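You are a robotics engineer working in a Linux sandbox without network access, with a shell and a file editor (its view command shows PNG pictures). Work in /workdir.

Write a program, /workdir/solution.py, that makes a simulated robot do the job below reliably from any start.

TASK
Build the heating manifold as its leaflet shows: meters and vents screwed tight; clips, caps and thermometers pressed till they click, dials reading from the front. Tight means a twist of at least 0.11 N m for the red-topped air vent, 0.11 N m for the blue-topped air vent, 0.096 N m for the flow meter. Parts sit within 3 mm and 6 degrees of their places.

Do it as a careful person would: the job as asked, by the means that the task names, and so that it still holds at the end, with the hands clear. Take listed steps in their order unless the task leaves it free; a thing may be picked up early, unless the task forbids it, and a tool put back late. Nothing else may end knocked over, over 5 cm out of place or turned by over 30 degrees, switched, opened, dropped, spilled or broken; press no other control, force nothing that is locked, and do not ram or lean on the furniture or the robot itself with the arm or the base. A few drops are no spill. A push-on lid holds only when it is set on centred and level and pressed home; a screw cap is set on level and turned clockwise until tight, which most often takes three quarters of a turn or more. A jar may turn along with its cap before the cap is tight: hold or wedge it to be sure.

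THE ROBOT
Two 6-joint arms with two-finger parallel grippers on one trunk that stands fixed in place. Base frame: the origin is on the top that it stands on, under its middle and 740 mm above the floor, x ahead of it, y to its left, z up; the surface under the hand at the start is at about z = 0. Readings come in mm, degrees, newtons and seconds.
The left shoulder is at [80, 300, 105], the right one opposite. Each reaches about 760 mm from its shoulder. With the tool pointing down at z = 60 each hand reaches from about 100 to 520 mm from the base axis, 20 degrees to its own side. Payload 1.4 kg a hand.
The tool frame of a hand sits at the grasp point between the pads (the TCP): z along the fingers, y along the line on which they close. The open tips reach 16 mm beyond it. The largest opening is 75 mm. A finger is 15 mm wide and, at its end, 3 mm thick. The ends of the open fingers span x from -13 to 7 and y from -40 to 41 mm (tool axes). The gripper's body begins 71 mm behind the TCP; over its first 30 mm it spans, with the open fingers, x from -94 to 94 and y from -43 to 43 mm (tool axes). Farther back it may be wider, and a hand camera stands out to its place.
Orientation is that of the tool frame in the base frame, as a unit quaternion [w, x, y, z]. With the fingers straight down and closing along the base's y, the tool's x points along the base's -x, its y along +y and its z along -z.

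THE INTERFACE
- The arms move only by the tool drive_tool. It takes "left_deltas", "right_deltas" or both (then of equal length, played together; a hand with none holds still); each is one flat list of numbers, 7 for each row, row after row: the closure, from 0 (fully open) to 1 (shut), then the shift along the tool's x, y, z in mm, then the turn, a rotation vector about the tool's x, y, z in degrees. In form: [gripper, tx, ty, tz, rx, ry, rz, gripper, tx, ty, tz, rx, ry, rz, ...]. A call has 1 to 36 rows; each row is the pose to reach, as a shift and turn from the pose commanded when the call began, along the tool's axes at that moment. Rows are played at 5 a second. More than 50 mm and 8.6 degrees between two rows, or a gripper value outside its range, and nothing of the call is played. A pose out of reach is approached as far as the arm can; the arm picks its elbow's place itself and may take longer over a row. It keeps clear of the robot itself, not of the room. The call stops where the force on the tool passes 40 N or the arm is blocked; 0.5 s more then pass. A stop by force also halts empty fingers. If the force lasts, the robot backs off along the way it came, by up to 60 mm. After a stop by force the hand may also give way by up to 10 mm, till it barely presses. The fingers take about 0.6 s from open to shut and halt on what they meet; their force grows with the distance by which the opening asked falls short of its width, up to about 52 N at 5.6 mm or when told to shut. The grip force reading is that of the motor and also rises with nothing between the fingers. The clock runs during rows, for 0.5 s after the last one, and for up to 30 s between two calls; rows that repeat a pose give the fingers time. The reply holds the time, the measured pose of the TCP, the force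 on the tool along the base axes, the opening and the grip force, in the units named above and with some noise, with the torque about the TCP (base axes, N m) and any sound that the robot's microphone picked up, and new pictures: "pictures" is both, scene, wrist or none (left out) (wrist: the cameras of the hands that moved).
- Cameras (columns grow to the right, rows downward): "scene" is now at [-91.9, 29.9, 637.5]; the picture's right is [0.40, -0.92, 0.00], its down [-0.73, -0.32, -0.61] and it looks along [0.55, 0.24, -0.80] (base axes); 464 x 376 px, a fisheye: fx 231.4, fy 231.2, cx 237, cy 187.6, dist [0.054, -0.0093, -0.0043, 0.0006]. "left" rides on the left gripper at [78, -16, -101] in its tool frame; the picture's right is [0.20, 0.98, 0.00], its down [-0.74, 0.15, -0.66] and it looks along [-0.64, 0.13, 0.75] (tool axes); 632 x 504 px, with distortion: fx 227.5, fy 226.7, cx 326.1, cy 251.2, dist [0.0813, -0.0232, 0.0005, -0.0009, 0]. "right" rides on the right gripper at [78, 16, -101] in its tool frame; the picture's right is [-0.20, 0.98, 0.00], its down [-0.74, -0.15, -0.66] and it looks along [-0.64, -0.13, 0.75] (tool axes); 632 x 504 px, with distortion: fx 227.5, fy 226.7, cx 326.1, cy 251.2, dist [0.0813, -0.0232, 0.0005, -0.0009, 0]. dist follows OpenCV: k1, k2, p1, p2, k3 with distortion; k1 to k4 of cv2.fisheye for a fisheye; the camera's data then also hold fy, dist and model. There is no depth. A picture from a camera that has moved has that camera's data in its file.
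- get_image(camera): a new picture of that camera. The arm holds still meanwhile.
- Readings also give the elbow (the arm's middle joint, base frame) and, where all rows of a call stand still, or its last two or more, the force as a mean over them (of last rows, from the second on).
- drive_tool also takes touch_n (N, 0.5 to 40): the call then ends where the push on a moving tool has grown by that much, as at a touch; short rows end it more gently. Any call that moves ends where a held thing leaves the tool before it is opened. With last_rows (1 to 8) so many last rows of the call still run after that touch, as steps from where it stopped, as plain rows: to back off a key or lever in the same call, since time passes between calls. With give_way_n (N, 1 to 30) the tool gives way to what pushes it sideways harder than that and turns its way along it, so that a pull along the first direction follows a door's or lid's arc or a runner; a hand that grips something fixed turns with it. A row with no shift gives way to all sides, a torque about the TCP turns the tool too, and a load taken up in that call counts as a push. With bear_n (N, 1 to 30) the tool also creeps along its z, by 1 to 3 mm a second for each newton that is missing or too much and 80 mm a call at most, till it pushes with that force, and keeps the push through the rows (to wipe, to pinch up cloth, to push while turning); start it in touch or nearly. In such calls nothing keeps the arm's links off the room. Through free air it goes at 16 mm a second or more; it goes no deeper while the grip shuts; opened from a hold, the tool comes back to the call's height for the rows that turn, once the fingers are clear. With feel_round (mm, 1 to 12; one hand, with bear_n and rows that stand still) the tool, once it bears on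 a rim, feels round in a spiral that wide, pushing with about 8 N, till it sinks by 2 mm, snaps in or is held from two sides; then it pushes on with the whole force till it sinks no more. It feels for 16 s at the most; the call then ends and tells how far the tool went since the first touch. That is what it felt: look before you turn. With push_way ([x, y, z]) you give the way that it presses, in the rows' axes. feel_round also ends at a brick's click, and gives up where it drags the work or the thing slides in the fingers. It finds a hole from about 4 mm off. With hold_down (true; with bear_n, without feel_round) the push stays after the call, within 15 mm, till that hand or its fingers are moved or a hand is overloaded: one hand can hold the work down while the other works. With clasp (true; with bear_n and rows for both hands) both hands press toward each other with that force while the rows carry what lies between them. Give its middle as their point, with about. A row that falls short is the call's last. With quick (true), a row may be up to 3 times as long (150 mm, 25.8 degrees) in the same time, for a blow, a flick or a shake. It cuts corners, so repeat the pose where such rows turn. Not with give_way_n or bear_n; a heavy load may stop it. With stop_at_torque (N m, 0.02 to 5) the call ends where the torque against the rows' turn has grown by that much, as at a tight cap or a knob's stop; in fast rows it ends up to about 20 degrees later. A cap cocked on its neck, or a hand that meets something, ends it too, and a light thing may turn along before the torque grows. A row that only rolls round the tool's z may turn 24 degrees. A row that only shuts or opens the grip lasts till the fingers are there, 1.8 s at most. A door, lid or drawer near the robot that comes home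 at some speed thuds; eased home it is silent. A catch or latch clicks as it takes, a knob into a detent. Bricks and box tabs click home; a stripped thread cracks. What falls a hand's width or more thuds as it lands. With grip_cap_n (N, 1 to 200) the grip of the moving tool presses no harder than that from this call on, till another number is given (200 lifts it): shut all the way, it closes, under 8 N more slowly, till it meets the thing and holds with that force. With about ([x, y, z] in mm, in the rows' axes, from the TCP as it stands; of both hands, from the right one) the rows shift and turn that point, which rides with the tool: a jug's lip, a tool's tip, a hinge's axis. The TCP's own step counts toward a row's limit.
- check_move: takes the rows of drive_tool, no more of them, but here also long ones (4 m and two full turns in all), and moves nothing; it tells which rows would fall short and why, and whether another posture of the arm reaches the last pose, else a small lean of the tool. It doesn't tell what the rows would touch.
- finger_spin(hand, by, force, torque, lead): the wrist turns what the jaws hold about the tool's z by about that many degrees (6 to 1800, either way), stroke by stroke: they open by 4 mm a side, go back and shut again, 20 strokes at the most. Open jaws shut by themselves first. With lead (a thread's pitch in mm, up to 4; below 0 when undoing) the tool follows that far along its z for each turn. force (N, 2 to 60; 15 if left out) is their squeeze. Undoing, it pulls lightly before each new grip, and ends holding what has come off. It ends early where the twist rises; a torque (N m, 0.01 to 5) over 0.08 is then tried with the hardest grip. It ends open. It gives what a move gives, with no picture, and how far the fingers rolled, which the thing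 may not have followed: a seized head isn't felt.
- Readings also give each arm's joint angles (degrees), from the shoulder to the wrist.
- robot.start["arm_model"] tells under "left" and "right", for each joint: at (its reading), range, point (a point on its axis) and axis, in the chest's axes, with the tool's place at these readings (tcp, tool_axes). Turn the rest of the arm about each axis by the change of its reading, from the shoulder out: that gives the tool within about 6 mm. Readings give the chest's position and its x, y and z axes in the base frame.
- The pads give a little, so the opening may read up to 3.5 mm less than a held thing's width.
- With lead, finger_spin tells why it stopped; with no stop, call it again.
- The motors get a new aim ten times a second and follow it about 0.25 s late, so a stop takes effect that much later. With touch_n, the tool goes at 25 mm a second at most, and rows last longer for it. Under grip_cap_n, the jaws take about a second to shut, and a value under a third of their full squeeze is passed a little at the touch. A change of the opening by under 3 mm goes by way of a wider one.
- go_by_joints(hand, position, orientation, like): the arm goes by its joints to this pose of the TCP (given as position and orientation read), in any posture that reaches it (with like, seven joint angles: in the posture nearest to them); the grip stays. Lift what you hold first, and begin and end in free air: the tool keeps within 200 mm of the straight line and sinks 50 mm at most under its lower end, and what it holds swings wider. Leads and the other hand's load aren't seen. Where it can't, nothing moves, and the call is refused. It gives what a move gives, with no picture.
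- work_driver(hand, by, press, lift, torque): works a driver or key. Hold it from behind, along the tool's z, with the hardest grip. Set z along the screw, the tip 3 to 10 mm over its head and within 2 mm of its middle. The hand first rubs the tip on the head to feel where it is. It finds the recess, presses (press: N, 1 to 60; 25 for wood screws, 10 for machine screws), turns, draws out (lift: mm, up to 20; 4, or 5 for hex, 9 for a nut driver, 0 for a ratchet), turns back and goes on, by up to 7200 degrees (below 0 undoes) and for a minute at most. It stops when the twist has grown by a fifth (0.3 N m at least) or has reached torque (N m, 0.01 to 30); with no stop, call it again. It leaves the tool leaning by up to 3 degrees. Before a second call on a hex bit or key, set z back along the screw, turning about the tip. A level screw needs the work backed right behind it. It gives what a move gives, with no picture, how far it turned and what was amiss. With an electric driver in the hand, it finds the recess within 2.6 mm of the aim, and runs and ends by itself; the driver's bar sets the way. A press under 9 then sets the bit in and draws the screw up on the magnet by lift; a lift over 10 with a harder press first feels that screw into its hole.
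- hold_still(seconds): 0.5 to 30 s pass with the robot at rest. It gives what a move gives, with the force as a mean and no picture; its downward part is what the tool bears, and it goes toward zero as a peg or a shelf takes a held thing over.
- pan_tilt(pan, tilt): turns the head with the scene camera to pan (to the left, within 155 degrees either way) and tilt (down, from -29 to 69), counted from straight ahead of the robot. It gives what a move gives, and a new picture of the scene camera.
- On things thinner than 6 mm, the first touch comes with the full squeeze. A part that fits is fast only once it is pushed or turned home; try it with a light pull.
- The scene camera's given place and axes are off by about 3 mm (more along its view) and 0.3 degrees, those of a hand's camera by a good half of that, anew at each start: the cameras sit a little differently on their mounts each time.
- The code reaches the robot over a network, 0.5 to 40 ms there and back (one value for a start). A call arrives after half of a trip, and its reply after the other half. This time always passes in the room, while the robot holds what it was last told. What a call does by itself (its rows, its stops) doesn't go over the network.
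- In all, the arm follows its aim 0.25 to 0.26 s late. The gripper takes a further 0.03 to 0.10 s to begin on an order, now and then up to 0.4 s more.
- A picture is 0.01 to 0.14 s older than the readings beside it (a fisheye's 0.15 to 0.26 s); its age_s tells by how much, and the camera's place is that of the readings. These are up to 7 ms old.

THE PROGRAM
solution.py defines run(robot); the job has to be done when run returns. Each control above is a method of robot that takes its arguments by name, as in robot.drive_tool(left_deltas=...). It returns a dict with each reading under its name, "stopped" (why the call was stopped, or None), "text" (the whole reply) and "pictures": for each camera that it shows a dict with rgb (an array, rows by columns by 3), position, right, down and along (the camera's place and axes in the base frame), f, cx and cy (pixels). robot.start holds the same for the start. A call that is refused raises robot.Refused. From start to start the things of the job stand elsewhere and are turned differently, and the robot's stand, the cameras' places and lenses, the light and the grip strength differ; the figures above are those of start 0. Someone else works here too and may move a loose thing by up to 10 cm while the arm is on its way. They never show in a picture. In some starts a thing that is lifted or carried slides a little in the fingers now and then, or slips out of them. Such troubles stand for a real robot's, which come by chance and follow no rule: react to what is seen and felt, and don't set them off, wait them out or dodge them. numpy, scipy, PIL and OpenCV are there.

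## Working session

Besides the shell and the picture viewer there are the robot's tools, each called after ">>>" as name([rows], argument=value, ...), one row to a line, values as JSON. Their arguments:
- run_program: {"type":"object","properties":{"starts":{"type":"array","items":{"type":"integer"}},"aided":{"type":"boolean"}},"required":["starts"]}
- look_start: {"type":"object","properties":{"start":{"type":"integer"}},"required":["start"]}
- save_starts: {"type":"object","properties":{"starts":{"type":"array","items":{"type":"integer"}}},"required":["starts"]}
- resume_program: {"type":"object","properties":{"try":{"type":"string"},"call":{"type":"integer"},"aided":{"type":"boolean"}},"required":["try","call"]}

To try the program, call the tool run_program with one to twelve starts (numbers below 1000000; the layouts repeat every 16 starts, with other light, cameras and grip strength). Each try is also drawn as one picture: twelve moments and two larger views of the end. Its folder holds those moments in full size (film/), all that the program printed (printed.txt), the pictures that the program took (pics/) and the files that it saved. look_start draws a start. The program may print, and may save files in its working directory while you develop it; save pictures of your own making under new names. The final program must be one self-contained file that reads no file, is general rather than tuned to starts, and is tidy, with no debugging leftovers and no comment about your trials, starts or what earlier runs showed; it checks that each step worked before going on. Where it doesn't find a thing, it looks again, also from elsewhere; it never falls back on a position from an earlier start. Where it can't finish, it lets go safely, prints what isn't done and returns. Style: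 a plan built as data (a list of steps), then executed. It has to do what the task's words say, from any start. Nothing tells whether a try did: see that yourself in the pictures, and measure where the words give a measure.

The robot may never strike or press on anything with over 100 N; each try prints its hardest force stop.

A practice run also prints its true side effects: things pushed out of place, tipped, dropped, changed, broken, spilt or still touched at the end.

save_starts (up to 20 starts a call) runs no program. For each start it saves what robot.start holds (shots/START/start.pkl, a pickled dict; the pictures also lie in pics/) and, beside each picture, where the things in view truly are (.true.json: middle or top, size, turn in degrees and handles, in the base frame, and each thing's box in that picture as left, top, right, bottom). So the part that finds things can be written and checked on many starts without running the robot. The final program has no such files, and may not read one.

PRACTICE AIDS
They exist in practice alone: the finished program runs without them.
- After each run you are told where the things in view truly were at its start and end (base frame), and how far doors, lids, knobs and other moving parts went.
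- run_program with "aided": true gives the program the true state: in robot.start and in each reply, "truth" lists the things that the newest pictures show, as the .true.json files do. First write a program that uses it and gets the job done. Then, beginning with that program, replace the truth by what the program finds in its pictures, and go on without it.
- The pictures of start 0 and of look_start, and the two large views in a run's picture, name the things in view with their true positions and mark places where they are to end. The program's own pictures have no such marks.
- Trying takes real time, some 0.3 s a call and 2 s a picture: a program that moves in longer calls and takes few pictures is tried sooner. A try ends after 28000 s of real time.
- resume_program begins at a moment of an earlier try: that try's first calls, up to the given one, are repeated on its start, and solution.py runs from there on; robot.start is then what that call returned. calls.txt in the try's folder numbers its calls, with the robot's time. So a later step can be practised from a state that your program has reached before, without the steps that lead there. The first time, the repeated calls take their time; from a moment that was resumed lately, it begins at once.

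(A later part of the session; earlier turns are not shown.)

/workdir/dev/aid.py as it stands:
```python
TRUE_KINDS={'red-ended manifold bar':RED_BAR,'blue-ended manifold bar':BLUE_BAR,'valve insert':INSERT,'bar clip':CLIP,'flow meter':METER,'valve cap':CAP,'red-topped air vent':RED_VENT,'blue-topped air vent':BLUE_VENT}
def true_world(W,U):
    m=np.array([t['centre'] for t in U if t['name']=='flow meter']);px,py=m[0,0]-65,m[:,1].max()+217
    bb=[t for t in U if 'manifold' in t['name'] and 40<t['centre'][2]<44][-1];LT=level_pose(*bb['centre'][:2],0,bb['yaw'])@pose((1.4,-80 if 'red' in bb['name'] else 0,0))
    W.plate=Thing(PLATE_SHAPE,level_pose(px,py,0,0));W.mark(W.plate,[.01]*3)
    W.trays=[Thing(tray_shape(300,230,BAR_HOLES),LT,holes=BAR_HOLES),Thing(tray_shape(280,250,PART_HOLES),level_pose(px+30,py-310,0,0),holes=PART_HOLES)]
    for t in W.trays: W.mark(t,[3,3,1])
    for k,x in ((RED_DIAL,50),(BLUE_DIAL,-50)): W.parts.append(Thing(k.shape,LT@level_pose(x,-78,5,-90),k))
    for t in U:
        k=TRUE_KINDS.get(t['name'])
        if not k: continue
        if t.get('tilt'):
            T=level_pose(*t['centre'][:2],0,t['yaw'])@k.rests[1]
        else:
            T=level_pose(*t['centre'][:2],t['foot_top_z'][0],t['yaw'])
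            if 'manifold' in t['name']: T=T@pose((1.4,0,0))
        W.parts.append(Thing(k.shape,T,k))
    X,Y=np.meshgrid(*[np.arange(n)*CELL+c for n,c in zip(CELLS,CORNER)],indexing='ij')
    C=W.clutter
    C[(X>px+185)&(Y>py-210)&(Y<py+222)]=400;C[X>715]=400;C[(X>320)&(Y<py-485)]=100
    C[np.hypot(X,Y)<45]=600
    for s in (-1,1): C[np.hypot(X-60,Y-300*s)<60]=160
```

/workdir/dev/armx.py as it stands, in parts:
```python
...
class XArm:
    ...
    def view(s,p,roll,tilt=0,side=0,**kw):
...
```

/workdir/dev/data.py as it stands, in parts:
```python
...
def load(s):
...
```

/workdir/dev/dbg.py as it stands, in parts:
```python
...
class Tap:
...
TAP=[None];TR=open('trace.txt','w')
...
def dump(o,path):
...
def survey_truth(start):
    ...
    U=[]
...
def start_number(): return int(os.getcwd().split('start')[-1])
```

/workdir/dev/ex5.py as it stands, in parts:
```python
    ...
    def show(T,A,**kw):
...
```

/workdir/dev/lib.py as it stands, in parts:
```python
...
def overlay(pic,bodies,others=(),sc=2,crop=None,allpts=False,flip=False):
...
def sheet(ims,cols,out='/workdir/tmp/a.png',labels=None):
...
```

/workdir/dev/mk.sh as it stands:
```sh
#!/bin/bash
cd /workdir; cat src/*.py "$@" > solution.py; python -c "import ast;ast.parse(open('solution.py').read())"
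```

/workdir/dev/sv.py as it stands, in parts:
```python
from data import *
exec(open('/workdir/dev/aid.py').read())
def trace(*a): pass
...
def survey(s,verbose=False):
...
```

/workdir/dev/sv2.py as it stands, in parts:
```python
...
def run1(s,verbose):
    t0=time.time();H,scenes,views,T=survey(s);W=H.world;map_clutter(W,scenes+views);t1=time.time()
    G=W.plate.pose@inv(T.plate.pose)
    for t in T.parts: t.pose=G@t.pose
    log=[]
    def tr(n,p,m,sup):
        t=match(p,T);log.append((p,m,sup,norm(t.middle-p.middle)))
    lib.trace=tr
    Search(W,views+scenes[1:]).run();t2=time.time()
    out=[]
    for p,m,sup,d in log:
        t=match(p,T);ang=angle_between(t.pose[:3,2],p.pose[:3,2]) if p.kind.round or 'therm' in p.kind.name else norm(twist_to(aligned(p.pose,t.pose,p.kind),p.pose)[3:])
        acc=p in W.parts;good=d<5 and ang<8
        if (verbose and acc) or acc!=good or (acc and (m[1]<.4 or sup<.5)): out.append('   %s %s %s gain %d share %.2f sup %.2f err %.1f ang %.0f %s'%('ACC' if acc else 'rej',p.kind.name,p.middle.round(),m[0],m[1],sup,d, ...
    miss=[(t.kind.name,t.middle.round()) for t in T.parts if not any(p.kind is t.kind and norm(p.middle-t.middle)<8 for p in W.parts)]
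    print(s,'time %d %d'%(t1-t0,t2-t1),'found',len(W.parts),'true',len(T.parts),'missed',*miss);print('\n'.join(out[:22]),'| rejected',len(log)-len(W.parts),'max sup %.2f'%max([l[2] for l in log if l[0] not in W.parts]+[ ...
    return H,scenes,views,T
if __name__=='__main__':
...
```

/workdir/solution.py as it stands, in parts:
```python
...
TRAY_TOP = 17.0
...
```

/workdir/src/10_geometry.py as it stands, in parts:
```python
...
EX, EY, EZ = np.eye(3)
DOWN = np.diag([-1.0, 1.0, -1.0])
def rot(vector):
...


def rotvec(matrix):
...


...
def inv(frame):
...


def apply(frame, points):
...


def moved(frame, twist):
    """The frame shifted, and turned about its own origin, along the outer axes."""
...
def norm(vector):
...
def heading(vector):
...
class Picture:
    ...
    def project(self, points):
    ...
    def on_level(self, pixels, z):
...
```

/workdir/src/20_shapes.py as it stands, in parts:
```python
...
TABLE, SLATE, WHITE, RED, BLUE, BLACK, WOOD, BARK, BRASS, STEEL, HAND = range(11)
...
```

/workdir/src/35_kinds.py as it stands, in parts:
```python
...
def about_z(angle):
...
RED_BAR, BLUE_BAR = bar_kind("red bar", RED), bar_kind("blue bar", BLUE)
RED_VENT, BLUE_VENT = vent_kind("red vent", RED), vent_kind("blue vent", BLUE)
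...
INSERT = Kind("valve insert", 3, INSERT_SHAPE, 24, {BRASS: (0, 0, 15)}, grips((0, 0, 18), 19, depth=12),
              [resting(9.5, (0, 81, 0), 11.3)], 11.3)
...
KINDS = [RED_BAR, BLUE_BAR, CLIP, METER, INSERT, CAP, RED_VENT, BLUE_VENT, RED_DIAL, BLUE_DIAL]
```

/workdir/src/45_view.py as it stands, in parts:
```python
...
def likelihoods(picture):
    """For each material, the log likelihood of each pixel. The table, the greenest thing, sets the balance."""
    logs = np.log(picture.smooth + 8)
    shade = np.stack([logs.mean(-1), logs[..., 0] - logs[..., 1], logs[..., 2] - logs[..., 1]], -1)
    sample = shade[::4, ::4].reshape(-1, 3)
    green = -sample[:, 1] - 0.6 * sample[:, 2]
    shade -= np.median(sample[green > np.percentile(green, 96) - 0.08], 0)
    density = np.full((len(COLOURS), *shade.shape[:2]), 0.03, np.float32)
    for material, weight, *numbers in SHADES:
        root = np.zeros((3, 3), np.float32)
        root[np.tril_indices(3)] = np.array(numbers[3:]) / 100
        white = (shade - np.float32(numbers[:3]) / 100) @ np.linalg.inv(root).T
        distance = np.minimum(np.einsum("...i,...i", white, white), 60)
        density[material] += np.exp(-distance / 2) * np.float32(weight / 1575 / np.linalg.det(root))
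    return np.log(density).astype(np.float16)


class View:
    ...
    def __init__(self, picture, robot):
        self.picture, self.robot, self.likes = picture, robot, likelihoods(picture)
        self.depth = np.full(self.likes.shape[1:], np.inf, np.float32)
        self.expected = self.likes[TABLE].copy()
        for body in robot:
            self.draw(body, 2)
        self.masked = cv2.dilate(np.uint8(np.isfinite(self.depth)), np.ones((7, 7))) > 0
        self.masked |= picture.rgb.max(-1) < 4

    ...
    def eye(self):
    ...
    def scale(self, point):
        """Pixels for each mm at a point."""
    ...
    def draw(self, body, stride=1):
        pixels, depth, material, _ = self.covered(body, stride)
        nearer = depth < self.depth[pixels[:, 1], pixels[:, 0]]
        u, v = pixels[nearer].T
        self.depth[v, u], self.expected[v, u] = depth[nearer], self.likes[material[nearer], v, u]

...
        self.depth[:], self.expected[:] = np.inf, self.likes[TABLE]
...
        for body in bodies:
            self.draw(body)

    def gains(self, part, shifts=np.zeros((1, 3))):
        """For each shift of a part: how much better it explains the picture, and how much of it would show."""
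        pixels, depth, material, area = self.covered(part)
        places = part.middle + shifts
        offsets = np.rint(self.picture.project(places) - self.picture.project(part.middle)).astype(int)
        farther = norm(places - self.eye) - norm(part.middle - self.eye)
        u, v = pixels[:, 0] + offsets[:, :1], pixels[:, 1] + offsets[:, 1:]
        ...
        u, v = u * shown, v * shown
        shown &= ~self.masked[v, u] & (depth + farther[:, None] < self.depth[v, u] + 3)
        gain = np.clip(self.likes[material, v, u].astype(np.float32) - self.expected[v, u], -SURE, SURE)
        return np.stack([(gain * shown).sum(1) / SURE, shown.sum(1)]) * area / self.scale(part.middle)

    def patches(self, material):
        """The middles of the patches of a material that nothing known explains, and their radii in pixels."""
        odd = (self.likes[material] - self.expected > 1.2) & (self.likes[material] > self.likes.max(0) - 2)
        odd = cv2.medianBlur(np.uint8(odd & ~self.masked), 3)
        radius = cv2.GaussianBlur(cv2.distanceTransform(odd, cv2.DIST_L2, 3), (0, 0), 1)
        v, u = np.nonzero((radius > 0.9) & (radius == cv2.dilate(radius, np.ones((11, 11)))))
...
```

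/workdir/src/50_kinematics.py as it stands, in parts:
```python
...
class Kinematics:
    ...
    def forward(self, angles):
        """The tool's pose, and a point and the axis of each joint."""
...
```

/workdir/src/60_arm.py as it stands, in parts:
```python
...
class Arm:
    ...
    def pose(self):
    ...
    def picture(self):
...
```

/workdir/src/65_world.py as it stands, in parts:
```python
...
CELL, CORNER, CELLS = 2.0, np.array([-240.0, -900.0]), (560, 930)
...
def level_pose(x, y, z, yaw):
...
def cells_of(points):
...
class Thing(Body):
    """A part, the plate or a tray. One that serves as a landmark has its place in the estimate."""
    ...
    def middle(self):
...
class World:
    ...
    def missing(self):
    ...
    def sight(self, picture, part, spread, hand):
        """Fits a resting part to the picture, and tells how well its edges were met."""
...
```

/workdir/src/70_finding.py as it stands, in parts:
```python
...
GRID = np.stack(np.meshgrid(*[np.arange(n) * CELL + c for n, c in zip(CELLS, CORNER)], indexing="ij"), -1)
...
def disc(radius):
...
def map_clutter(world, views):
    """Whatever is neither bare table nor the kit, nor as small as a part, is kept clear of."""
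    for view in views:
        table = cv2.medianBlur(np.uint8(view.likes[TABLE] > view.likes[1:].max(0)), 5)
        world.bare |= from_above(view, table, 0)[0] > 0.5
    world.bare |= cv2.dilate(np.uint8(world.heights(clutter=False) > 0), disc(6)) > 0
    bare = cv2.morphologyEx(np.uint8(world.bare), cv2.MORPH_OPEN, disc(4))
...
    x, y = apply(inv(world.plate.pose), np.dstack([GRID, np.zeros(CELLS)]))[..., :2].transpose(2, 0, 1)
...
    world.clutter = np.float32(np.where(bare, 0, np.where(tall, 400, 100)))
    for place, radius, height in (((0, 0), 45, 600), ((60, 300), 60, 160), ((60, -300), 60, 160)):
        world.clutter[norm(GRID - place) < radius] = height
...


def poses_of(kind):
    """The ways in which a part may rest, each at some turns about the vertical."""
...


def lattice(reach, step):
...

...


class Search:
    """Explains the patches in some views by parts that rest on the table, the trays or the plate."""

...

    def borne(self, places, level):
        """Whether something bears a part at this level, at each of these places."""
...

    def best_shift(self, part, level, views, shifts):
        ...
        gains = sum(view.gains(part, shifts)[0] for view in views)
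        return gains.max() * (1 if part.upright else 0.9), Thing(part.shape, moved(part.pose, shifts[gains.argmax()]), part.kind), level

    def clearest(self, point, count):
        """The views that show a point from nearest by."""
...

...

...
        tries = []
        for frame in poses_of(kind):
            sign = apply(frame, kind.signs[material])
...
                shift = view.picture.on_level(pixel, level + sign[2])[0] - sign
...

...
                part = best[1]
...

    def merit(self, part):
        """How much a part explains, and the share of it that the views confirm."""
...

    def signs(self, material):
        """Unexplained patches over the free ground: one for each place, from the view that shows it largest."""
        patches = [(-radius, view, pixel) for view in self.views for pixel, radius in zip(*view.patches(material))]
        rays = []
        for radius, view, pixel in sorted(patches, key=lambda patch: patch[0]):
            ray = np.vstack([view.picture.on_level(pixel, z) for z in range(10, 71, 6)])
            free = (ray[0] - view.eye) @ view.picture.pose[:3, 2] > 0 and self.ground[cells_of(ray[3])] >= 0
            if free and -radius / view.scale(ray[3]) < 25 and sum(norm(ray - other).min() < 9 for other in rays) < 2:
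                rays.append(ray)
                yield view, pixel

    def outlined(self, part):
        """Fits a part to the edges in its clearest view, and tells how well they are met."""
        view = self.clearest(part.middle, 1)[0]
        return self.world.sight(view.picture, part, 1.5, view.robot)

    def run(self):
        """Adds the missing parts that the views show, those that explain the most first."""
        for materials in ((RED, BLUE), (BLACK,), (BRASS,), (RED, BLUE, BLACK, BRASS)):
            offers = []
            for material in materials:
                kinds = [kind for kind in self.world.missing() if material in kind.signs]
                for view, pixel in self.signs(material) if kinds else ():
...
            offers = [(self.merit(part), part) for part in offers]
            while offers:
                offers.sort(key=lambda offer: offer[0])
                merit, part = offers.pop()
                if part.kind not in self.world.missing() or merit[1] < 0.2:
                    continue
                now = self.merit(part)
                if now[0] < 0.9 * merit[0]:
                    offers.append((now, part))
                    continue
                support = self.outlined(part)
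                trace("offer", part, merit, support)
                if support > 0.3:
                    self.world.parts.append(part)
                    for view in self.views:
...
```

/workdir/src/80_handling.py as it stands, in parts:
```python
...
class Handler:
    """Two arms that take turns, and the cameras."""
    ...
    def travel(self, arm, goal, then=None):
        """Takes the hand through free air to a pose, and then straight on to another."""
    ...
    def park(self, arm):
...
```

```bash
cd /workdir; export OMP_NUM_THREADS=1 OPENBLAS_NUM_THREADS=1; python - <<'E'
s=open('/workdir/src/70_finding.py').read()
old=s[s.index('    bare = cv2.morphologyEx(np.uint8(world.bare)'):s.index('def poses_of')]
s=s.replace(old,'''    bare = cv2.morphologyEx(np.uint8(world.bare), cv2.MORPH_OPEN, disc(4))
    bare = cv2.morphologyEx(bare, cv2.MORPH_CLOSE, disc(22)) > 0
    x, y = apply(inv(world.plate.pose), np.dstack([GRID, np.zeros(CELLS)]))[..., :2].transpose(2, 0, 1)
    tall = ((x > 100) & (abs(y) < 290)) | (GRID[..., 0] > np.percentile(GRID[bare][:, 0], 99))
    world.clutter = np.float32(np.where(bare, 0, np.where(tall, 400, 100)))
    for place, radius, height in (((0, 0), 45, 600), ((60, 300), 60, 160), ((60, -300), 60, 160)):
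        world.clutter[norm(GRID - place) < radius] = height
    islands = cv2.connectedComponents(np.uint8(world.clutter > 0))[1]
    world.field = ~np.isin(islands, np.r_[islands[0, 0], islands[world.clutter > 100]])


''')
old=s[s.index('        for view in views:\n            view.reset'):s.index('    def borne')]
s=s.replace(old,'''        for view in views:
            view.reset(world.things, cv2.erode(np.uint8(world.field), disc(4)) > 0)

''')
old=s[s.index('    def explain'):s.index('    def merit')]
s=s.replace(old,'''    def levels(self, kind, frame):
        return {0, PLATE_TOP, TRAY_TOP, TRAY_TOP - kind.sink * (frame[2, 2] > 0.95)}

    def explain(self, view, pixel, material, kind):
        """The best part of this kind whose sign may be at this pixel, if any."""
        tries = []
        for frame in poses_of(kind):
            sign = apply(frame, kind.signs[material])
            for level in self.levels(kind, frame):
                shift = view.picture.on_level(pixel, level + sign[2])[0] - sign
                tries.append(self.best_shift(Thing(kind.shape, moved(frame, shift), kind), level, [view], COARSE))
        tries = [one for one in sorted(tries, key=lambda one: -one[0]) if one[0] > 0]
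        best = {(level, round(part.pose[2, 2]), round(part.pose[2, 1]) ** 2 * (not kind.round)): (part, level)
                for _, part, level in tries[:24][::-1]}
        views = self.clearest(tries[0][1].middle, 4) if tries else []
        polished = [self.polish(part, level, views) for part, level in best.values() if views]
        return [one[1] for one in sorted(polished, key=lambda one: -one[0])[:1] if one[0] > 0]

    def polish(self, part, level, views):
        best = self.best_shift(part, level, views, MEDIUM)
        if not (part.kind.round and abs(part.pose[2, 2]) > 0.95):
            for step in np.array([1, 0.4]) * min(12, 400 / part.kind.radius):
                part = best[1]
                for yaw in (-step, step):
                    turn = pose(part.middle) @ about_z(yaw) @ pose(-part.middle)
                    other = self.best_shift(Thing(part.shape, turn @ part.pose, part.kind), level, views, FINE)
                    best = max(best, other, key=lambda one: one[0])
        return self.best_shift(best[1], level, views, FINE)

''')
s=s.replace("return gains.max(), Thing(","return gains.max() * (1 if part.upright else 0.9), Thing(")
s=s.replace('''class Search:''','''COARSE, MEDIUM, FINE = lattice(21, 3), lattice(10, 2), lattice(3, 1)


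class Search:''')
s=s.replace("offers += [part for _, part, _ in self.explain(view, pixel, material, kinds)]","offers += [part for kind in kinds for part in self.explain(view, pixel, material, kind)]")
s=s.replace("all(norm(ray - other).min() > 9 for other in rays)","sum(norm(ray - other).min() < 9 for other in rays) < 2")
open('/workdir/src/70_finding.py','w').write(s)
s=open('/workdir/src/45_view.py').read()
old=s[s.index('    def reset'):s.index('    def gains')]
s=s.replace(old,'''    def reset(self, bodies, field):
        """Draws the known things afresh. Where a pixel looks beyond the field, nothing in it counts as new."""
        self.depth[:], self.expected[:] = np.inf, self.likes[TABLE]
        rays = self.picture.rays(np.mgrid[1:self.picture.size[0]:2, 1:self.picture.size[1]:2].T)
        ground = self.eye + rays * self.eye[2] / np.maximum(-rays[:, 2:], 1e-3)
        beyond = ~field[cells_of(ground)].reshape(self.picture.size[::-1] // 2).repeat(2, 0).repeat(2, 1)
        self.expected[beyond] = self.likes.max(0)[beyond]
        for body in bodies:
            self.draw(body)

''')
open('/workdir/src/45_view.py','w').write(s)
s=open('/workdir/dev/sv2.py').read()
s=s.replace("if verbose or acc!=good or m[1]<.4 or sup<.5:","if (verbose and acc) or acc!=good or (acc and (m[1]<.4 or sup<.5)):")
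s=s.replace("print('\\n'.join(out),flush=True)","print('\\n'.join(out[:22]),'| rejected',len(log)-len(W.parts),'max sup %.2f'%max([l[2] for l in log if l[0] not in W.parts]+[0]),flush=True)")
s=s.replace("good=d<4 and","good=d<5 and")
open('/workdir/dev/sv2.py','w').write(s)
E
time python dev/sv2.py 9
```

```text
9 time 8 76 found 19 true 19 missed
   ACC blue bar [336. 449.  42.] gain 21199 share 0.68 sup 0.53 err 0.6 ang 0 
   ACC red bar [335. 529.  42.] gain 13023 share 0.60 sup 0.49 err 1.1 ang 1 
   ACC blue thermometer [288. 370.  22.] gain 7333 share 0.87 sup 0.81 err 1.3 ang 0 
   ACC red thermometer [388. 371.  22.] gain 3721 share 0.85 sup 0.82 err 0.8 ang 0 
   ACC valve cap [ 467. -147.   32.] gain 2854 share 0.84 sup 0.95 err 2.5 ang 0 
   ACC valve cap [ 468. -209.   32.] gain 2661 share 0.79 sup 0.95 err 2.7 ang 0 
   ACC flow meter [ 400. -209.   38.] gain 2546 share 0.62 sup 0.74 err 2.4 ang 0 
   ACC valve cap [467. -85.  32.] gain 2167 share 0.83 sup 0.94 err 2.0 ang 0 
   ACC flow meter [ 400. -147.   38.] gain 1628 share 0.61 sup 0.75 err 2.4 ang 0 
   ACC flow meter [400. -85.  38.] gain 1421 share 0.63 sup 0.71 err 2.0 ang 0 
   ACC red vent [ 564. -125.   29.] gain 250 share 0.74 sup 0.76 err 3.4 ang 0 
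   ACC clip [248. -83.  42.] gain 16388 share 0.89 sup 0.91 err 2.0 ang 1 
   ACC clip [ 263. -192.   42.] gain 6504 share 0.92 sup 0.65 err 2.1 ang 1 
   ACC clip [ 266. -272.   42.] gain 1938 share 0.75 sup 0.92 err 2.6 ang 1 
   ACC valve insert [197. 147.  14.] gain 2919 share 0.84 sup 0.57 err 0.8 ang 0 
   ACC blue vent [ 566. -261.   14.] gain 2839 share 0.92 sup 0.51 err 2.9 ang 90 BAD true [ 563. -262.   14.]
   ACC valve insert [ 230. -362.   14.] gain 967 share 0.91 sup 0.66 err 3.5 ang 0 
   ACC valve insert [ 693. -138.   14.] gain 564 share 0.50 sup 0.61 err 0.9 ang 0 
   ACC clip [ 265. -148.   42.] gain 4479 share 0.80 sup 0.90 err 2.1 ang 0  | rejected 9 max sup 0.25
real	1m25.775s
user	1m22.622s
sys	0m0.483s
```

```bash
cd /workdir; export OMP_NUM_THREADS=1 OPENBLAS_NUM_THREADS=1; cat > tmp/v.py <<'E'
import sys;sys.path.insert(0,'/workdir/dev')
from sv2 import *
import cProfile,pstats
pr=cProfile.Profile();pr.enable()
H,scenes,views,T=run1(9,False);pr.disable()
pstats.Stats(pr).sort_stats('cumtime').print_stats(26)
W=H.world;S=Search(W,views);ims=[]
for p in W.parts:
    if p.kind in(BLUE_VENT,RED_BAR,INSERT):
        for v in S.clearest(p.middle,2):
            c=v.picture.project(p.middle);h=max(p.kind.radius*v.scale(p.middle)*1.3,25)
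            ims.append(cv2.resize(overlay(v.picture,[p],[t for t in W.things if t is not p]+v.robot,150/h,(c[0]-h,c[1]-h,c[0]+h,c[1]+h),flip=True),(300,300)))
sheet(ims,5)
E
python tmp/v.py | cut -c1-130 | grep -v '^$' | tail -28
```

```text
   List reduced from 572 to 26 due to restriction <26>
   ncalls  tottime  percall  cumtime  percall filename:lineno(function)
        1    0.000    0.000   84.344   84.344 /workdir/dev/sv2.py:6(run1)
        1    0.008    0.008   75.114   75.114 /workdir/src/70_finding.py:172(run)
      565    0.214    0.000   71.122    0.126 /workdir/src/70_finding.py:125(explain)
    46060    0.404    0.000   67.734    0.001 /workdir/src/70_finding.py:105(best_shift)
    26122    0.097    0.000   66.788    0.003 {built-in method builtins.sum}
    37544   28.008    0.001   66.102    0.002 /workdir/src/45_view.py:89(gains)
    58456    0.077    0.000   65.371    0.001 /workdir/src/70_finding.py:109(<genexpr>)
    37954    0.967    0.000   32.896    0.001 /workdir/src/45_view.py:62(covered)
     1098    0.045    0.000   25.691    0.023 /workdir/src/70_finding.py:140(polish)
    38091    3.343    0.000   19.278    0.001 /workdir/src/20_shapes.py:132(cast)
    85399    0.938    0.000   11.465    0.000 /workdir/src/10_geometry.py:106(rays)
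   945862    8.812    0.000    8.812    0.000 {method 'reduce' of 'numpy.ufunc' objects}
        1    0.001    0.001    7.365    7.365 /workdir/dev/sv.py:5(survey)
    61893    5.005    0.000    7.307    0.000 /workdir/src/20_shapes.py:89(cast)
    82000    6.741    0.000    6.741    0.000 {undistortPointsIter}
    83922    2.712    0.000    5.988    0.000 /workdir/src/20_shapes.py:44(cast)
   124756    2.544    0.000    4.417    0.000 /workdir/src/10_geometry.py:91(project)
   144643    0.073    0.000    3.856    0.000 {method 'max' of 'numpy.ndarray' objects}
       39    0.009    0.000    3.272    0.084 /workdir/src/40_fit.py:105(fit)
       11    0.001    0.000    2.789    0.254 /workdir/src/65_world.py:109(locate)
   265148    0.229    0.000    2.681    0.000 /workdir/src/10_geometry.py:51(norm)
        1    0.002    0.002    2.558    2.558 /workdir/src/70_finding.py:37(find_kit)
      410    0.044    0.000    2.540    0.006 /workdir/src/45_view.py:73(draw)
        3    0.134    0.045    2.510    0.837 /workdir/src/70_finding.py:22(find_board)
```

View /workdir/tmp/a.png

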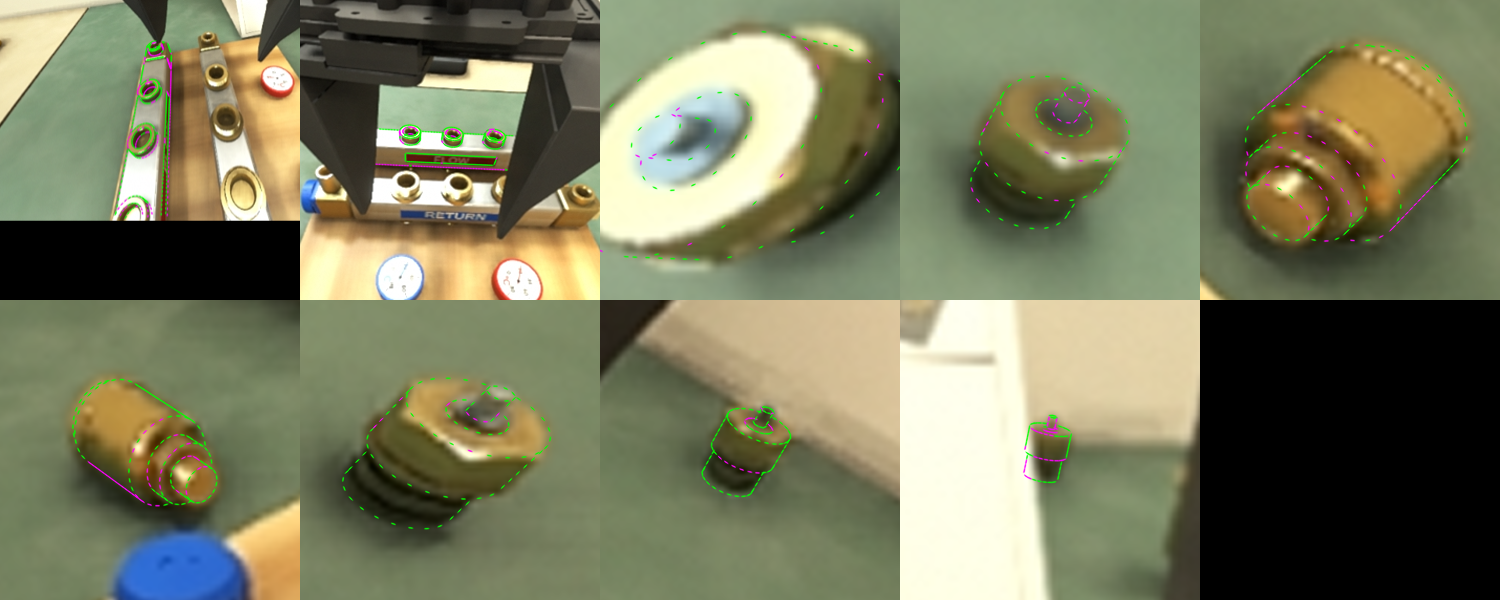

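```bash
cd /workdir; export OMP_NUM_THREADS=1 OPENBLAS_NUM_THREADS=1; python - <<'E'
s=open('/workdir/src/70_finding.py').read()
s=s[:s.index('    def signs(self')]+'''    def signs(self, material):
        """Unexplained patches, the largest first, and no more than three for one place."""
        patches = [(-radius, view, pixel) for view in self.views for pixel, radius in zip(*view.patches(material))]
        rays = []
        for radius, view, pixel in sorted(patches, key=lambda patch: patch[0]):
            ray = np.vstack([view.picture.on_level(pixel, z) for z in range(10, 71, 6)])
            plausible = 1.5 < -radius / view.scale(ray[3]) < 25 and view.odd(material, *pixel)
            if plausible and sum(norm(ray - other).min() < 9 for other in rays) < 3:
                rays.append(ray)
                yield view, pixel

    def accept(self, part):
        """Takes a part into the world if the views confirm its colours and its outline."""
        views = self.clearest(part.middle, 4)
        gain, shown = sum((view.gains(part)[:, 0] for view in views), np.zeros(2))
        if gain < 0.3 * (shown + 30):
            return False
        view = max(views, key=lambda view: view.gains(part)[1, 0])
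        support = self.world.sight(view.picture, part, 1.5, view.robot)
        trace("offer", part, (gain, gain / (shown + 30)), support)
        if support < 0.38:
            return False
        self.world.parts.append(part)
        for view in self.views:
            view.draw(part)
        return True

    def run(self):
        """Adds the missing parts that the views show."""
        bars = [RED_BAR, BLUE_BAR]
        for material, among in [(RED, bars), (BLUE, bars)] + [(m, KINDS[2:]) for m in (RED, BLUE, BLACK, BRASS)]:
            for view, pixel in itertools.islice(self.signs(material), 40):
                kinds = [kind for kind in self.world.missing() if kind in among and material in kind.signs]
                if not kinds:
                    break
                offers = sorted([self.explain(view, pixel, material, kind) for kind in kinds], key=lambda one: -one[0])
                any(gain > 0 and self.accept(part) for gain, part, _ in offers[:2])
'''
old=s[s.index('        views = self.clearest(tries[0]'):s.index('    def polish')]
s=s.replace(old,'''        views = self.clearest(view.picture.on_level(pixel, 30)[0] if not tries else tries[0][1].middle, 4)
        polished = [self.polish(part, level, views) for part, level in best.values() if views]
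        return max(polished, key=lambda one: one[0], default=(0, None, 0))

''')
open('/workdir/src/70_finding.py','w').write(s)
s=open('/workdir/src/45_view.py').read()
s=s.replace('''    def patches(self, material):
        """The middles of the patches of a material that nothing known explains, and their radii in pixels."""
        odd = (self.likes[material] - self.expected > 1.2) & (self.likes[material] > self.likes.max(0) - 2)
        odd = cv2.medianBlur(np.uint8(odd & ~self.masked), 3)
''','''    def odd(self, material, u=slice(None), v=slice(None)):
        """Whether pixels show this material where bare ground was expected."""
        like = self.likes[material, v, u]
        return (like - self.expected[v, u] > 1.2) & (like > self.best[v, u] - 2) & ~(self.masked | self.taken)[v, u]

    def patches(self, material):
        """The middles of the odd patches of a material, and their radii in pixels."""
        odd = cv2.medianBlur(np.uint8(self.odd(material)), 3)
''')
s=s.replace('''        self.expected = self.likes[TABLE].copy()
''','''        self.best, self.expected, self.taken = self.likes.max(0), self.likes[TABLE].copy(), np.zeros(self.depth.shape, bool)
''')
s=s.replace('''        self.depth[v, u], self.expected[v, u] = depth[nearer], self.likes[material[nearer], v, u]
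''','''        self.depth[v, u], self.expected[v, u] = depth[nearer], self.likes[material[nearer], v, u]
        self.taken[v, u] = ~np.isin(material[nearer], (SLATE, WOOD, BARK))
''')
s=s.replace("self.depth[:], self.expected[:] = np.inf, self.likes[TABLE]","self.depth[:], self.expected[:], self.taken[:] = np.inf, self.likes[TABLE], False")
s=s.replace("self.likes.max(0)[beyond]","self.best[beyond]")
s=s.replace("np.log(density).astype(np.float16)","np.log(density)")
s=s.replace("self.likes[material, v, u].astype(np.float32) - self.expected[v, u]","self.likes[material, v, u] - self.expected[v, u]")
open('/workdir/src/45_view.py','w').write(s)
s=open('/workdir/dev/aid.py').read()
s=s.replace("T=level_pose(*t['centre'][:2],0,t['yaw'])@k.rests[1]","T=level_pose(*t['centre'][:2],0,t['yaw'])@k.rests[1];LY.append(t)").replace("def true_world","LY=[]\ndef true_world")
open('/workdir/dev/aid.py','w').write(s)
E
time (python dev/sv2.py 0 1 2 3 4 5 6 7 > tmp/o1.txt &  python dev/sv2.py 8 9 10 11 12 13 14 15 > tmp/o2.txt; wait); cat tmp/o1.txt tmp/o2.txt | sed 's/array//g' | cut -c1-170 | head -90
```

```text
0 time 7 22 found 18 true 19 missed ('blue bar', ([268., 715.,  37.])) ('valve insert', ([540., -84.,  10.])) ('blue vent', ([ 128., -178.,   29.]))
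   ACC red bar [369. 606.  42.] gain 8402 share 0.62 sup 0.50 err 1.5 ang 0 
   ACC blue vent [133. 755.  14.] gain 1738 share 0.50 sup 0.39 err 933.0 ang 90 BAD true [ 128. -178.   29.]
   ACC valve insert [ 229. -253.   14.] gain 99 share 0.61 sup 0.48 err 1.8 ang 0 
   ACC valve insert [ 125. -182.   10.] gain 62 share 0.36 sup 0.48 err 124.7 ang 81 BAD true [ 229. -251.   14.] | rejected 30 max sup 0.38
1 time 7 21 found 18 true 19 missed ('red bar', ([292., 529.,  37.])) ('red vent', ([ 280., -467.,   14.]))
   ACC blue bar [367. 329.  42.] gain 22150 share 0.50 sup 0.39 err 1.4 ang 1 
   ACC red vent [ 281. -457.   14.] gain 1165 share 0.88 sup 0.42 err 9.2 ang 83 BAD true [ 280. -467.   14.] | rejected 45 max sup 0.34
2 time 7 9 found 17 true 19 missed ('clip', ([ 266., -409.,   42.])) ('clip', ([ 246., -476.,   42.]))
   ACC red bar [350. 311.  42.] gain 25658 share 0.66 sup 0.48 err 3.1 ang 0  | rejected 4 max sup 0.25
3 time 7 17 found 18 true 19 missed ('red bar', ([387., 468.,  37.]))
   ACC flow meter [ 401. -310.   38.] gain 1664 share 0.50 sup 0.39 err 2.8 ang 0  | rejected 8 max sup 0.24
4 time 7 10 found 19 true 19 missed
 | rejected 2 max sup 0.27
5 time 7 8 found 19 true 19 missed
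   ACC red bar [321. 465.  42.] gain 20569 share 0.65 sup 0.49 err 3.5 ang 1 
   ACC blue bar [338. 384.  42.] gain 24842 share 0.63 sup 0.43 err 1.5 ang 0 
   ACC clip [ 248. -383.   22.] gain 1450 share 0.72 sup 0.86 err 1.6 ang 180 BAD true [ 247. -382.   22.] | rejected 8 max sup 0.06
6 time 6 11 found 19 true 19 missed
 | rejected 1 max sup 0.08
7 time 6 16 found 19 true 19 missed
   ACC blue vent [ 172. -204.   29.] gain 3124 share 0.88 sup 0.62 err 5.3 ang 0 BAD true [ 168. -200.   29.] | rejected 0 max sup 0.00
8 time 7 19 found 19 true 19 missed
   ACC blue bar [346. 521.  42.] gain 17131 share 0.45 sup 0.44 err 1.8 ang 1  | rejected 6 max sup 0.21
9 time 6 17 found 18 true 19 missed ('valve insert', ([ 693., -137.,   14.]))
   ACC red bar [335. 529.  42.] gain 15813 share 0.60 sup 0.49 err 1.1 ang 1 
   ACC blue vent [ 566. -261.   14.] gain 2832 share 0.91 sup 0.50 err 2.7 ang 88 BAD true [ 563. -262.   14.]
   rej valve insert [ 691. -139.   14.] gain 564 share 0.50 sup 0.10 err 2.5 ang 0 
   rej valve insert [ 690. -138.   14.] gain 563 share 0.49 sup 0.10 err 2.6 ang 0  | rejected 9 max sup 0.25
10 time 6 13 found 18 true 19 missed ('valve insert', ([ 332., -111.,   19.]))
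   ACC blue vent [ 155. -230.   29.] gain 731 share 0.35 sup 0.68 err 1.8 ang 0  | rejected 12 max sup 0.35
11 time 7 11 found 19 true 19 missed
   ACC valve insert [  53. -167.   10.] gain 135 share 0.70 sup 0.55 err 6.5 ang 81 BAD true [  51. -163.   14.] | rejected 1 max sup 0.17
12 time 6 21 found 18 true 19 missed ('red bar', ([330., 631.,  42.])) ('valve insert', ([ 463., -236.,   14.]))
   ACC valve insert [ 468. -241.   10.] gain 86 share 0.56 sup 0.52 err 8.5 ang 81 BAD true [ 463. -236.   14.] | rejected 9 max sup 0.33
13 time 7 24 found 17 true 19 missed ('valve insert', ([381.,  60.,  14.])) ('blue vent', ([ 687., -140.,   29.]))
   ACC red bar [357. 609.  42.] gain 13256 share 0.62 sup 0.43 err 1.9 ang 1 
   ACC blue bar [350. 531.  42.] gain 18226 share 0.66 sup 0.45 err 0.3 ang 1 
   rej valve insert [381.  60.  14.] gain 2917 share 0.86 sup 0.26 err 0.1 ang 0 
   rej valve insert [381.  60.  14.] gain 2953 share 0.87 sup 0.26 err 0.1 ang 0 
   rej valve insert [381.  60.  14.] gain 2966 share 0.87 sup 0.26 err 0.1 ang 0 
   rej valve insert [381.  60.  14.] gain 2915 share 0.86 sup 0.26 err 0.1 ang 0 
   rej valve insert [381.  60.  14.] gain 2948 share 0.87 sup 0.26 err 0.1 ang 0 
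   rej valve insert [381.  60.  14.] gain 2948 share 0.87 sup 0.26 err 0.1 ang 0 
   rej valve insert [381.  60.  14.] gain 2974 share 0.88 sup 0.26 err 0.2 ang 0 
   rej valve insert [381.  60.  14.] gain 2919 share 0.87 sup 0.26 err 0.2 ang 0 
   rej valve insert [381.  60.  14.] gain 2896 share 0.86 sup 0.27 err 0.2 ang 0 
   rej valve insert [381.  60.  14.] gain 2948 share 0.87 sup 0.26 err 0.1 ang 0  | rejected 14 max sup 0.27
14 time 6 10 found 18 true 19 missed ('valve insert', ([ 369., -322.,   14.]))
   ACC valve insert [ 332. -149.   20.] gain 738 share 0.37 sup 0.41 err 1.4 ang 0  | rejected 6 max sup 0.36
15 time 6 14 found 19 true 19 missed
 | rejected 0 max sup 0.00
real	3m7.693s
user	5m59.337s
sys	0m1.240s
```

```bash
cd /workdir; export OMP_NUM_THREADS=1 OPENBLAS_NUM_THREADS=1; sed -i "s/T=level_pose(\*t\['centre'\]\[:2\],0,t\['yaw'\])@k.rests\[1\];LY.append(t)/T=level_pose(*t['centre'][:2],0,t['yaw'])@k.rests[1];LY.append(t)/" dev/aid.py; cat > tmp/v.py <<'E'
import sys;sys.path.insert(0,'/workdir/dev')
from sv2 import *
ims=[];lab=[]
for s,pts in ((0,[(268,715),(540,-84)]),(1,[(292,529),(280,-467)]),(12,[(330,631)]),(13,[(381,60)]),(14,[(369,-322)]),(10,[(332,-111)]),(2,[(266,-409)])):
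    H,scenes,views,T=survey(s);W=H.world;map_clutter(W,scenes+views);G=W.plate.pose@inv(T.plate.pose)
    S=Search(W,views+scenes[1:])
    for xy in pts:
        p=min(T.parts,key=lambda t:norm(t.middle[:2]-xy));p.pose=G@p.pose
        vs=S.clearest(p.middle,2)
        for v in vs:
            c=v.picture.project(p.middle);h=max(p.kind.radius*v.scale(p.middle)*1.3,25);g=v.gains(p)[:,0]
            ims.append(cv2.resize(overlay(v.picture,[p],W.things+v.robot,150/h,(c[0]-h,c[1]-h,c[0]+h,c[1]+h),flip=not v.picture.fisheye),(300,300)));lab.append('%d %s %d/%d'%(s,p.kind.name,*g))
sheet(ims,6,labels=lab)
print([(t['name'],t['yaw'],t['tilt'],{k:v for k,v in t.items() if k not in('name','yaw','tilt','box')}) for t in LY])
E
python tmp/v.py
```

```text
[('valve insert', -94.0, 81, {'centre': [536.0, -78.0, 10.0], 'size': [20.0, 20.0, 29.0], 'foot_top_z': [-6.0, 26.0]}), ('red-topped air vent', 10.0, 90, {'centre': [279.0, -465.0, 14.0], 'size': [28.0, 28.0, 59.0], 'foot_top_z': [-1.0, 29.0]})]
```

View /workdir/tmp/a.png

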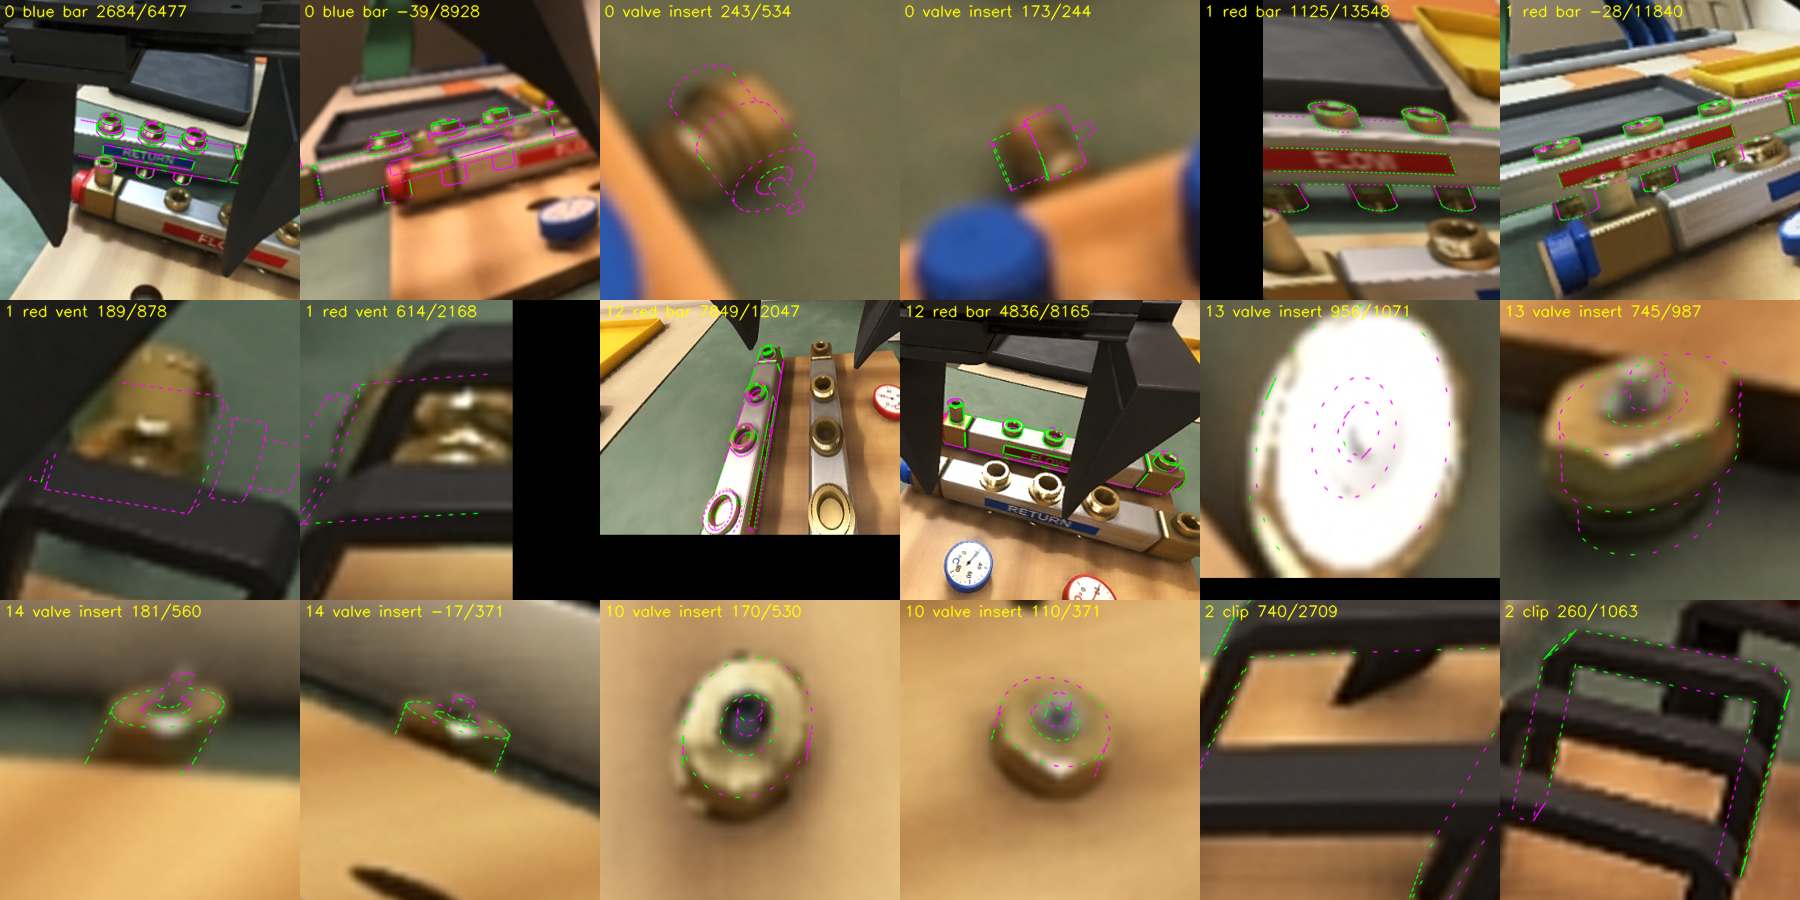

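```bash
cd /workdir
cat > dev/ex12.py <<'E'
def run(robot):
    TAP[0]=Tap(robot);H=Handler(TAP[0]);W=H.world;true_world(W,survey_truth(start_number()))
    for a in H.arms: H.park(a)
    A=H.arms[0];out=[]
    H.travel(A,pose((400,300,170),rot(-EY*20)@DOWN))
    origin=A.kin.forward(A.aim)[0]
    def ask(frames):
        steps=inv(origin)@np.array(frames)
        d=[float(x) for s in steps for x in (0,*s[:3,3],*rotvec(s[:3,:3]))]
        try: r=robot.check_move(left_deltas=d);return r['text']
        except robot.Refused as e: return 'REFUSED '+str(e)
    for az in (0,-70,-101):
      for z in (20,60,110):
        for tilt in (-30,0,20,45,70):
            for roll in ((0,-50,50,-95,95) if az==0 else (0,-90,90)):
                fr=[pose(A.kin.base+rot(EZ*az)@[r,0,z],rot(EZ*az)@rot(-EY*tilt)@rot(EZ*roll)@DOWN) for r in (np.arange(420,95,-10) if az!=-101 else np.arange(110,420,10))]
                if az==-101:
                    fr=[pose((x,0,z),rot(EZ*heading(np.array([x,0,0])-A.kin.base))@rot(-EY*tilt)@rot(EZ*roll)@DOWN) for x in np.arange(350,25,-10)]
                out.append((az,z,tilt,roll,fr,ask(fr)))
    pickle.dump((out,robot.start['arm_model'],robot.start['chest position']),open('cm.pkl','wb'))
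E
sed -i 's/^def true_world/def true_world/' dev/aid.py; dev/mk.sh dev/aid.py dev/dbg.py dev/ex12.py
```

```text
(no output)
```

>>> run_program(starts=[4], aided=true)

```text
start 4: the program ran to its end; ended at 11 s after 168 calls; force stops 0; side effects: none; picture: runs/016_start4/film.png
truly, at the start (base frame, mm): red-ended manifold bar middle [356.0, 479.0, 42.0], turned -1.0 degrees; blue-ended manifold bar middle [355.0, 399.0, 42.0], turned -1.0 degrees; valve insert middle [200.0, -175.0, 15.0], turned 146.0 degrees; valve insert middle [279.0, -414.0, 15.0], turned 89.0 degrees; bar clip middle [276.0, -129.0, 42.0], turned 164.0 degrees; bar clip middle [265.0, -199.0, 42.0], turned -90.0 degrees; bar clip middle [265.0, -261.0, 42.0], turned -90.0 degrees; bar clip middle [265.0, -323.0, 42.0], turned -90.0 degrees; flow meter middle [400.0, -137.0, 38.0], turned -90.0 degrees; flow meter middle [400.0, -199.0, 38.0], turned -90.0 degrees; flow meter middle [400.0, -261.0, 38.0], turned -90.0 degrees; valve cap middle [485.0, -131.0, 32.0], turned -94.0 degrees; valve cap middle [467.0, -199.0, 32.0], turned -90.0 degrees; valve cap middle [467.0, -261.0, 32.0], turned -90.0 degrees; red-topped air vent middle [483.0, -58.0, 30.0], turned 158.0 degrees; blue-topped air vent middle [153.0, -199.0, 30.0], turned 68.0 degrees
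truly, at the end (base frame, mm): red-ended manifold bar middle [356.0, 479.0, 42.0], turned -1.0 degrees; blue-ended manifold bar middle [355.0, 399.0, 42.0], turned -1.0 degrees; valve insert middle [200.0, -175.0, 15.0], turned 146.0 degrees; valve insert middle [279.0, -414.0, 15.0], turned 89.0 degrees; bar clip middle [276.0, -129.0, 42.0], turned 164.0 degrees; bar clip middle [265.0, -199.0, 42.0], turned -90.0 degrees; bar clip middle [265.0, -261.0, 42.0], turned -90.0 degrees; bar clip middle [265.0, -323.0, 42.0], turned -90.0 degrees; flow meter middle [400.0, -137.0, 38.0], turned -90.0 degrees; flow meter middle [400.0, -199.0, 38.0], turned -90.0 degrees; flow meter middle [400.0, -261.0, 38.0], turned -90.0 degrees; valve cap middle [485.0, -131.0, 32.0], turned -94.0 degrees; valve cap middle [467.0, -199.0, 32.0], turned -90.0 degrees; valve cap middle [467.0, -261.0, 32.0], turned -90.0 degrees; red-topped air vent middle [483.0, -58.0, 30.0], turned 158.0 degrees; blue-topped air vent middle [153.0, -199.0, 30.0], turned 68.0 degrees
```

```bash
cd /workdir; python - <<'E'
import pickle,re,collections
out,am,ch=pickle.load(open('runs/016_start4/cm.pkl','rb'))
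print(out[6][5][:900]);print(out[30][5][:700])
c=collections.Counter(re.sub(r'[-\d.]+','#',p.strip())[:90] for o in out for p in re.split(r'[;\n]',o[5]))
for k,v in c.most_common(14): print(v,k)
E
```

```text
left hand would fall short: row 32, 33 (row 32: the arm would meet the robot's body; short by 10.0 mm and 0.0 degrees; no clear posture reaches the last pose from here; it does with the tool turned by [1.0, 15.0, 0.0] degrees about the base axes)
left hand would fall short: row 29, 30, 31, 32, 33 (row 29: the arm would meet the robot's body; short by 8.0 mm and 0.0 degrees; no clear posture reaches the last pose from here; it does with the tool turned by [-21.0, 21.0, 0.0] degrees about the base axes)
163 short by # mm and # degrees
118 no clear posture reaches the last pose from here)
35 no clear posture reaches the last pose from here
35 it does with the tool turned by [#, #, #] degrees about the base axes)
30 left hand would fall short: row #, #, #, #, #, #, #, #, #, #, #, #, #, #, #, #, #, #, #, #
15 left hand would fall short: row #, #, #, #, #, # (row #: the arm would meet the robot's bo
13 left hand would fall short: row #, #, # (row #: the arm would meet the robot's body
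13 left hand would fall short: row #, #, #, #, # (row #: the arm would meet the robot's body
10 another posture of the arm reaches the last pose)
10 left hand would fall short: row # (row #: the arm would meet the robot's body
9 left hand would fall short: row #, #, #, #, #, #, # (row #: the arm would meet the robot's
9 left hand would fall short: row #, #, #, #, #, #, #, # (row #: the arm would meet the robo
8 left hand would fall short: row #, #, #, #, #, #, #, #, # (row #: the arm would meet the r
8 left hand would fall short: row #, #, #, #, #, #, #, #, #, #, #, #, #, #, #, #, #, # (row 
```

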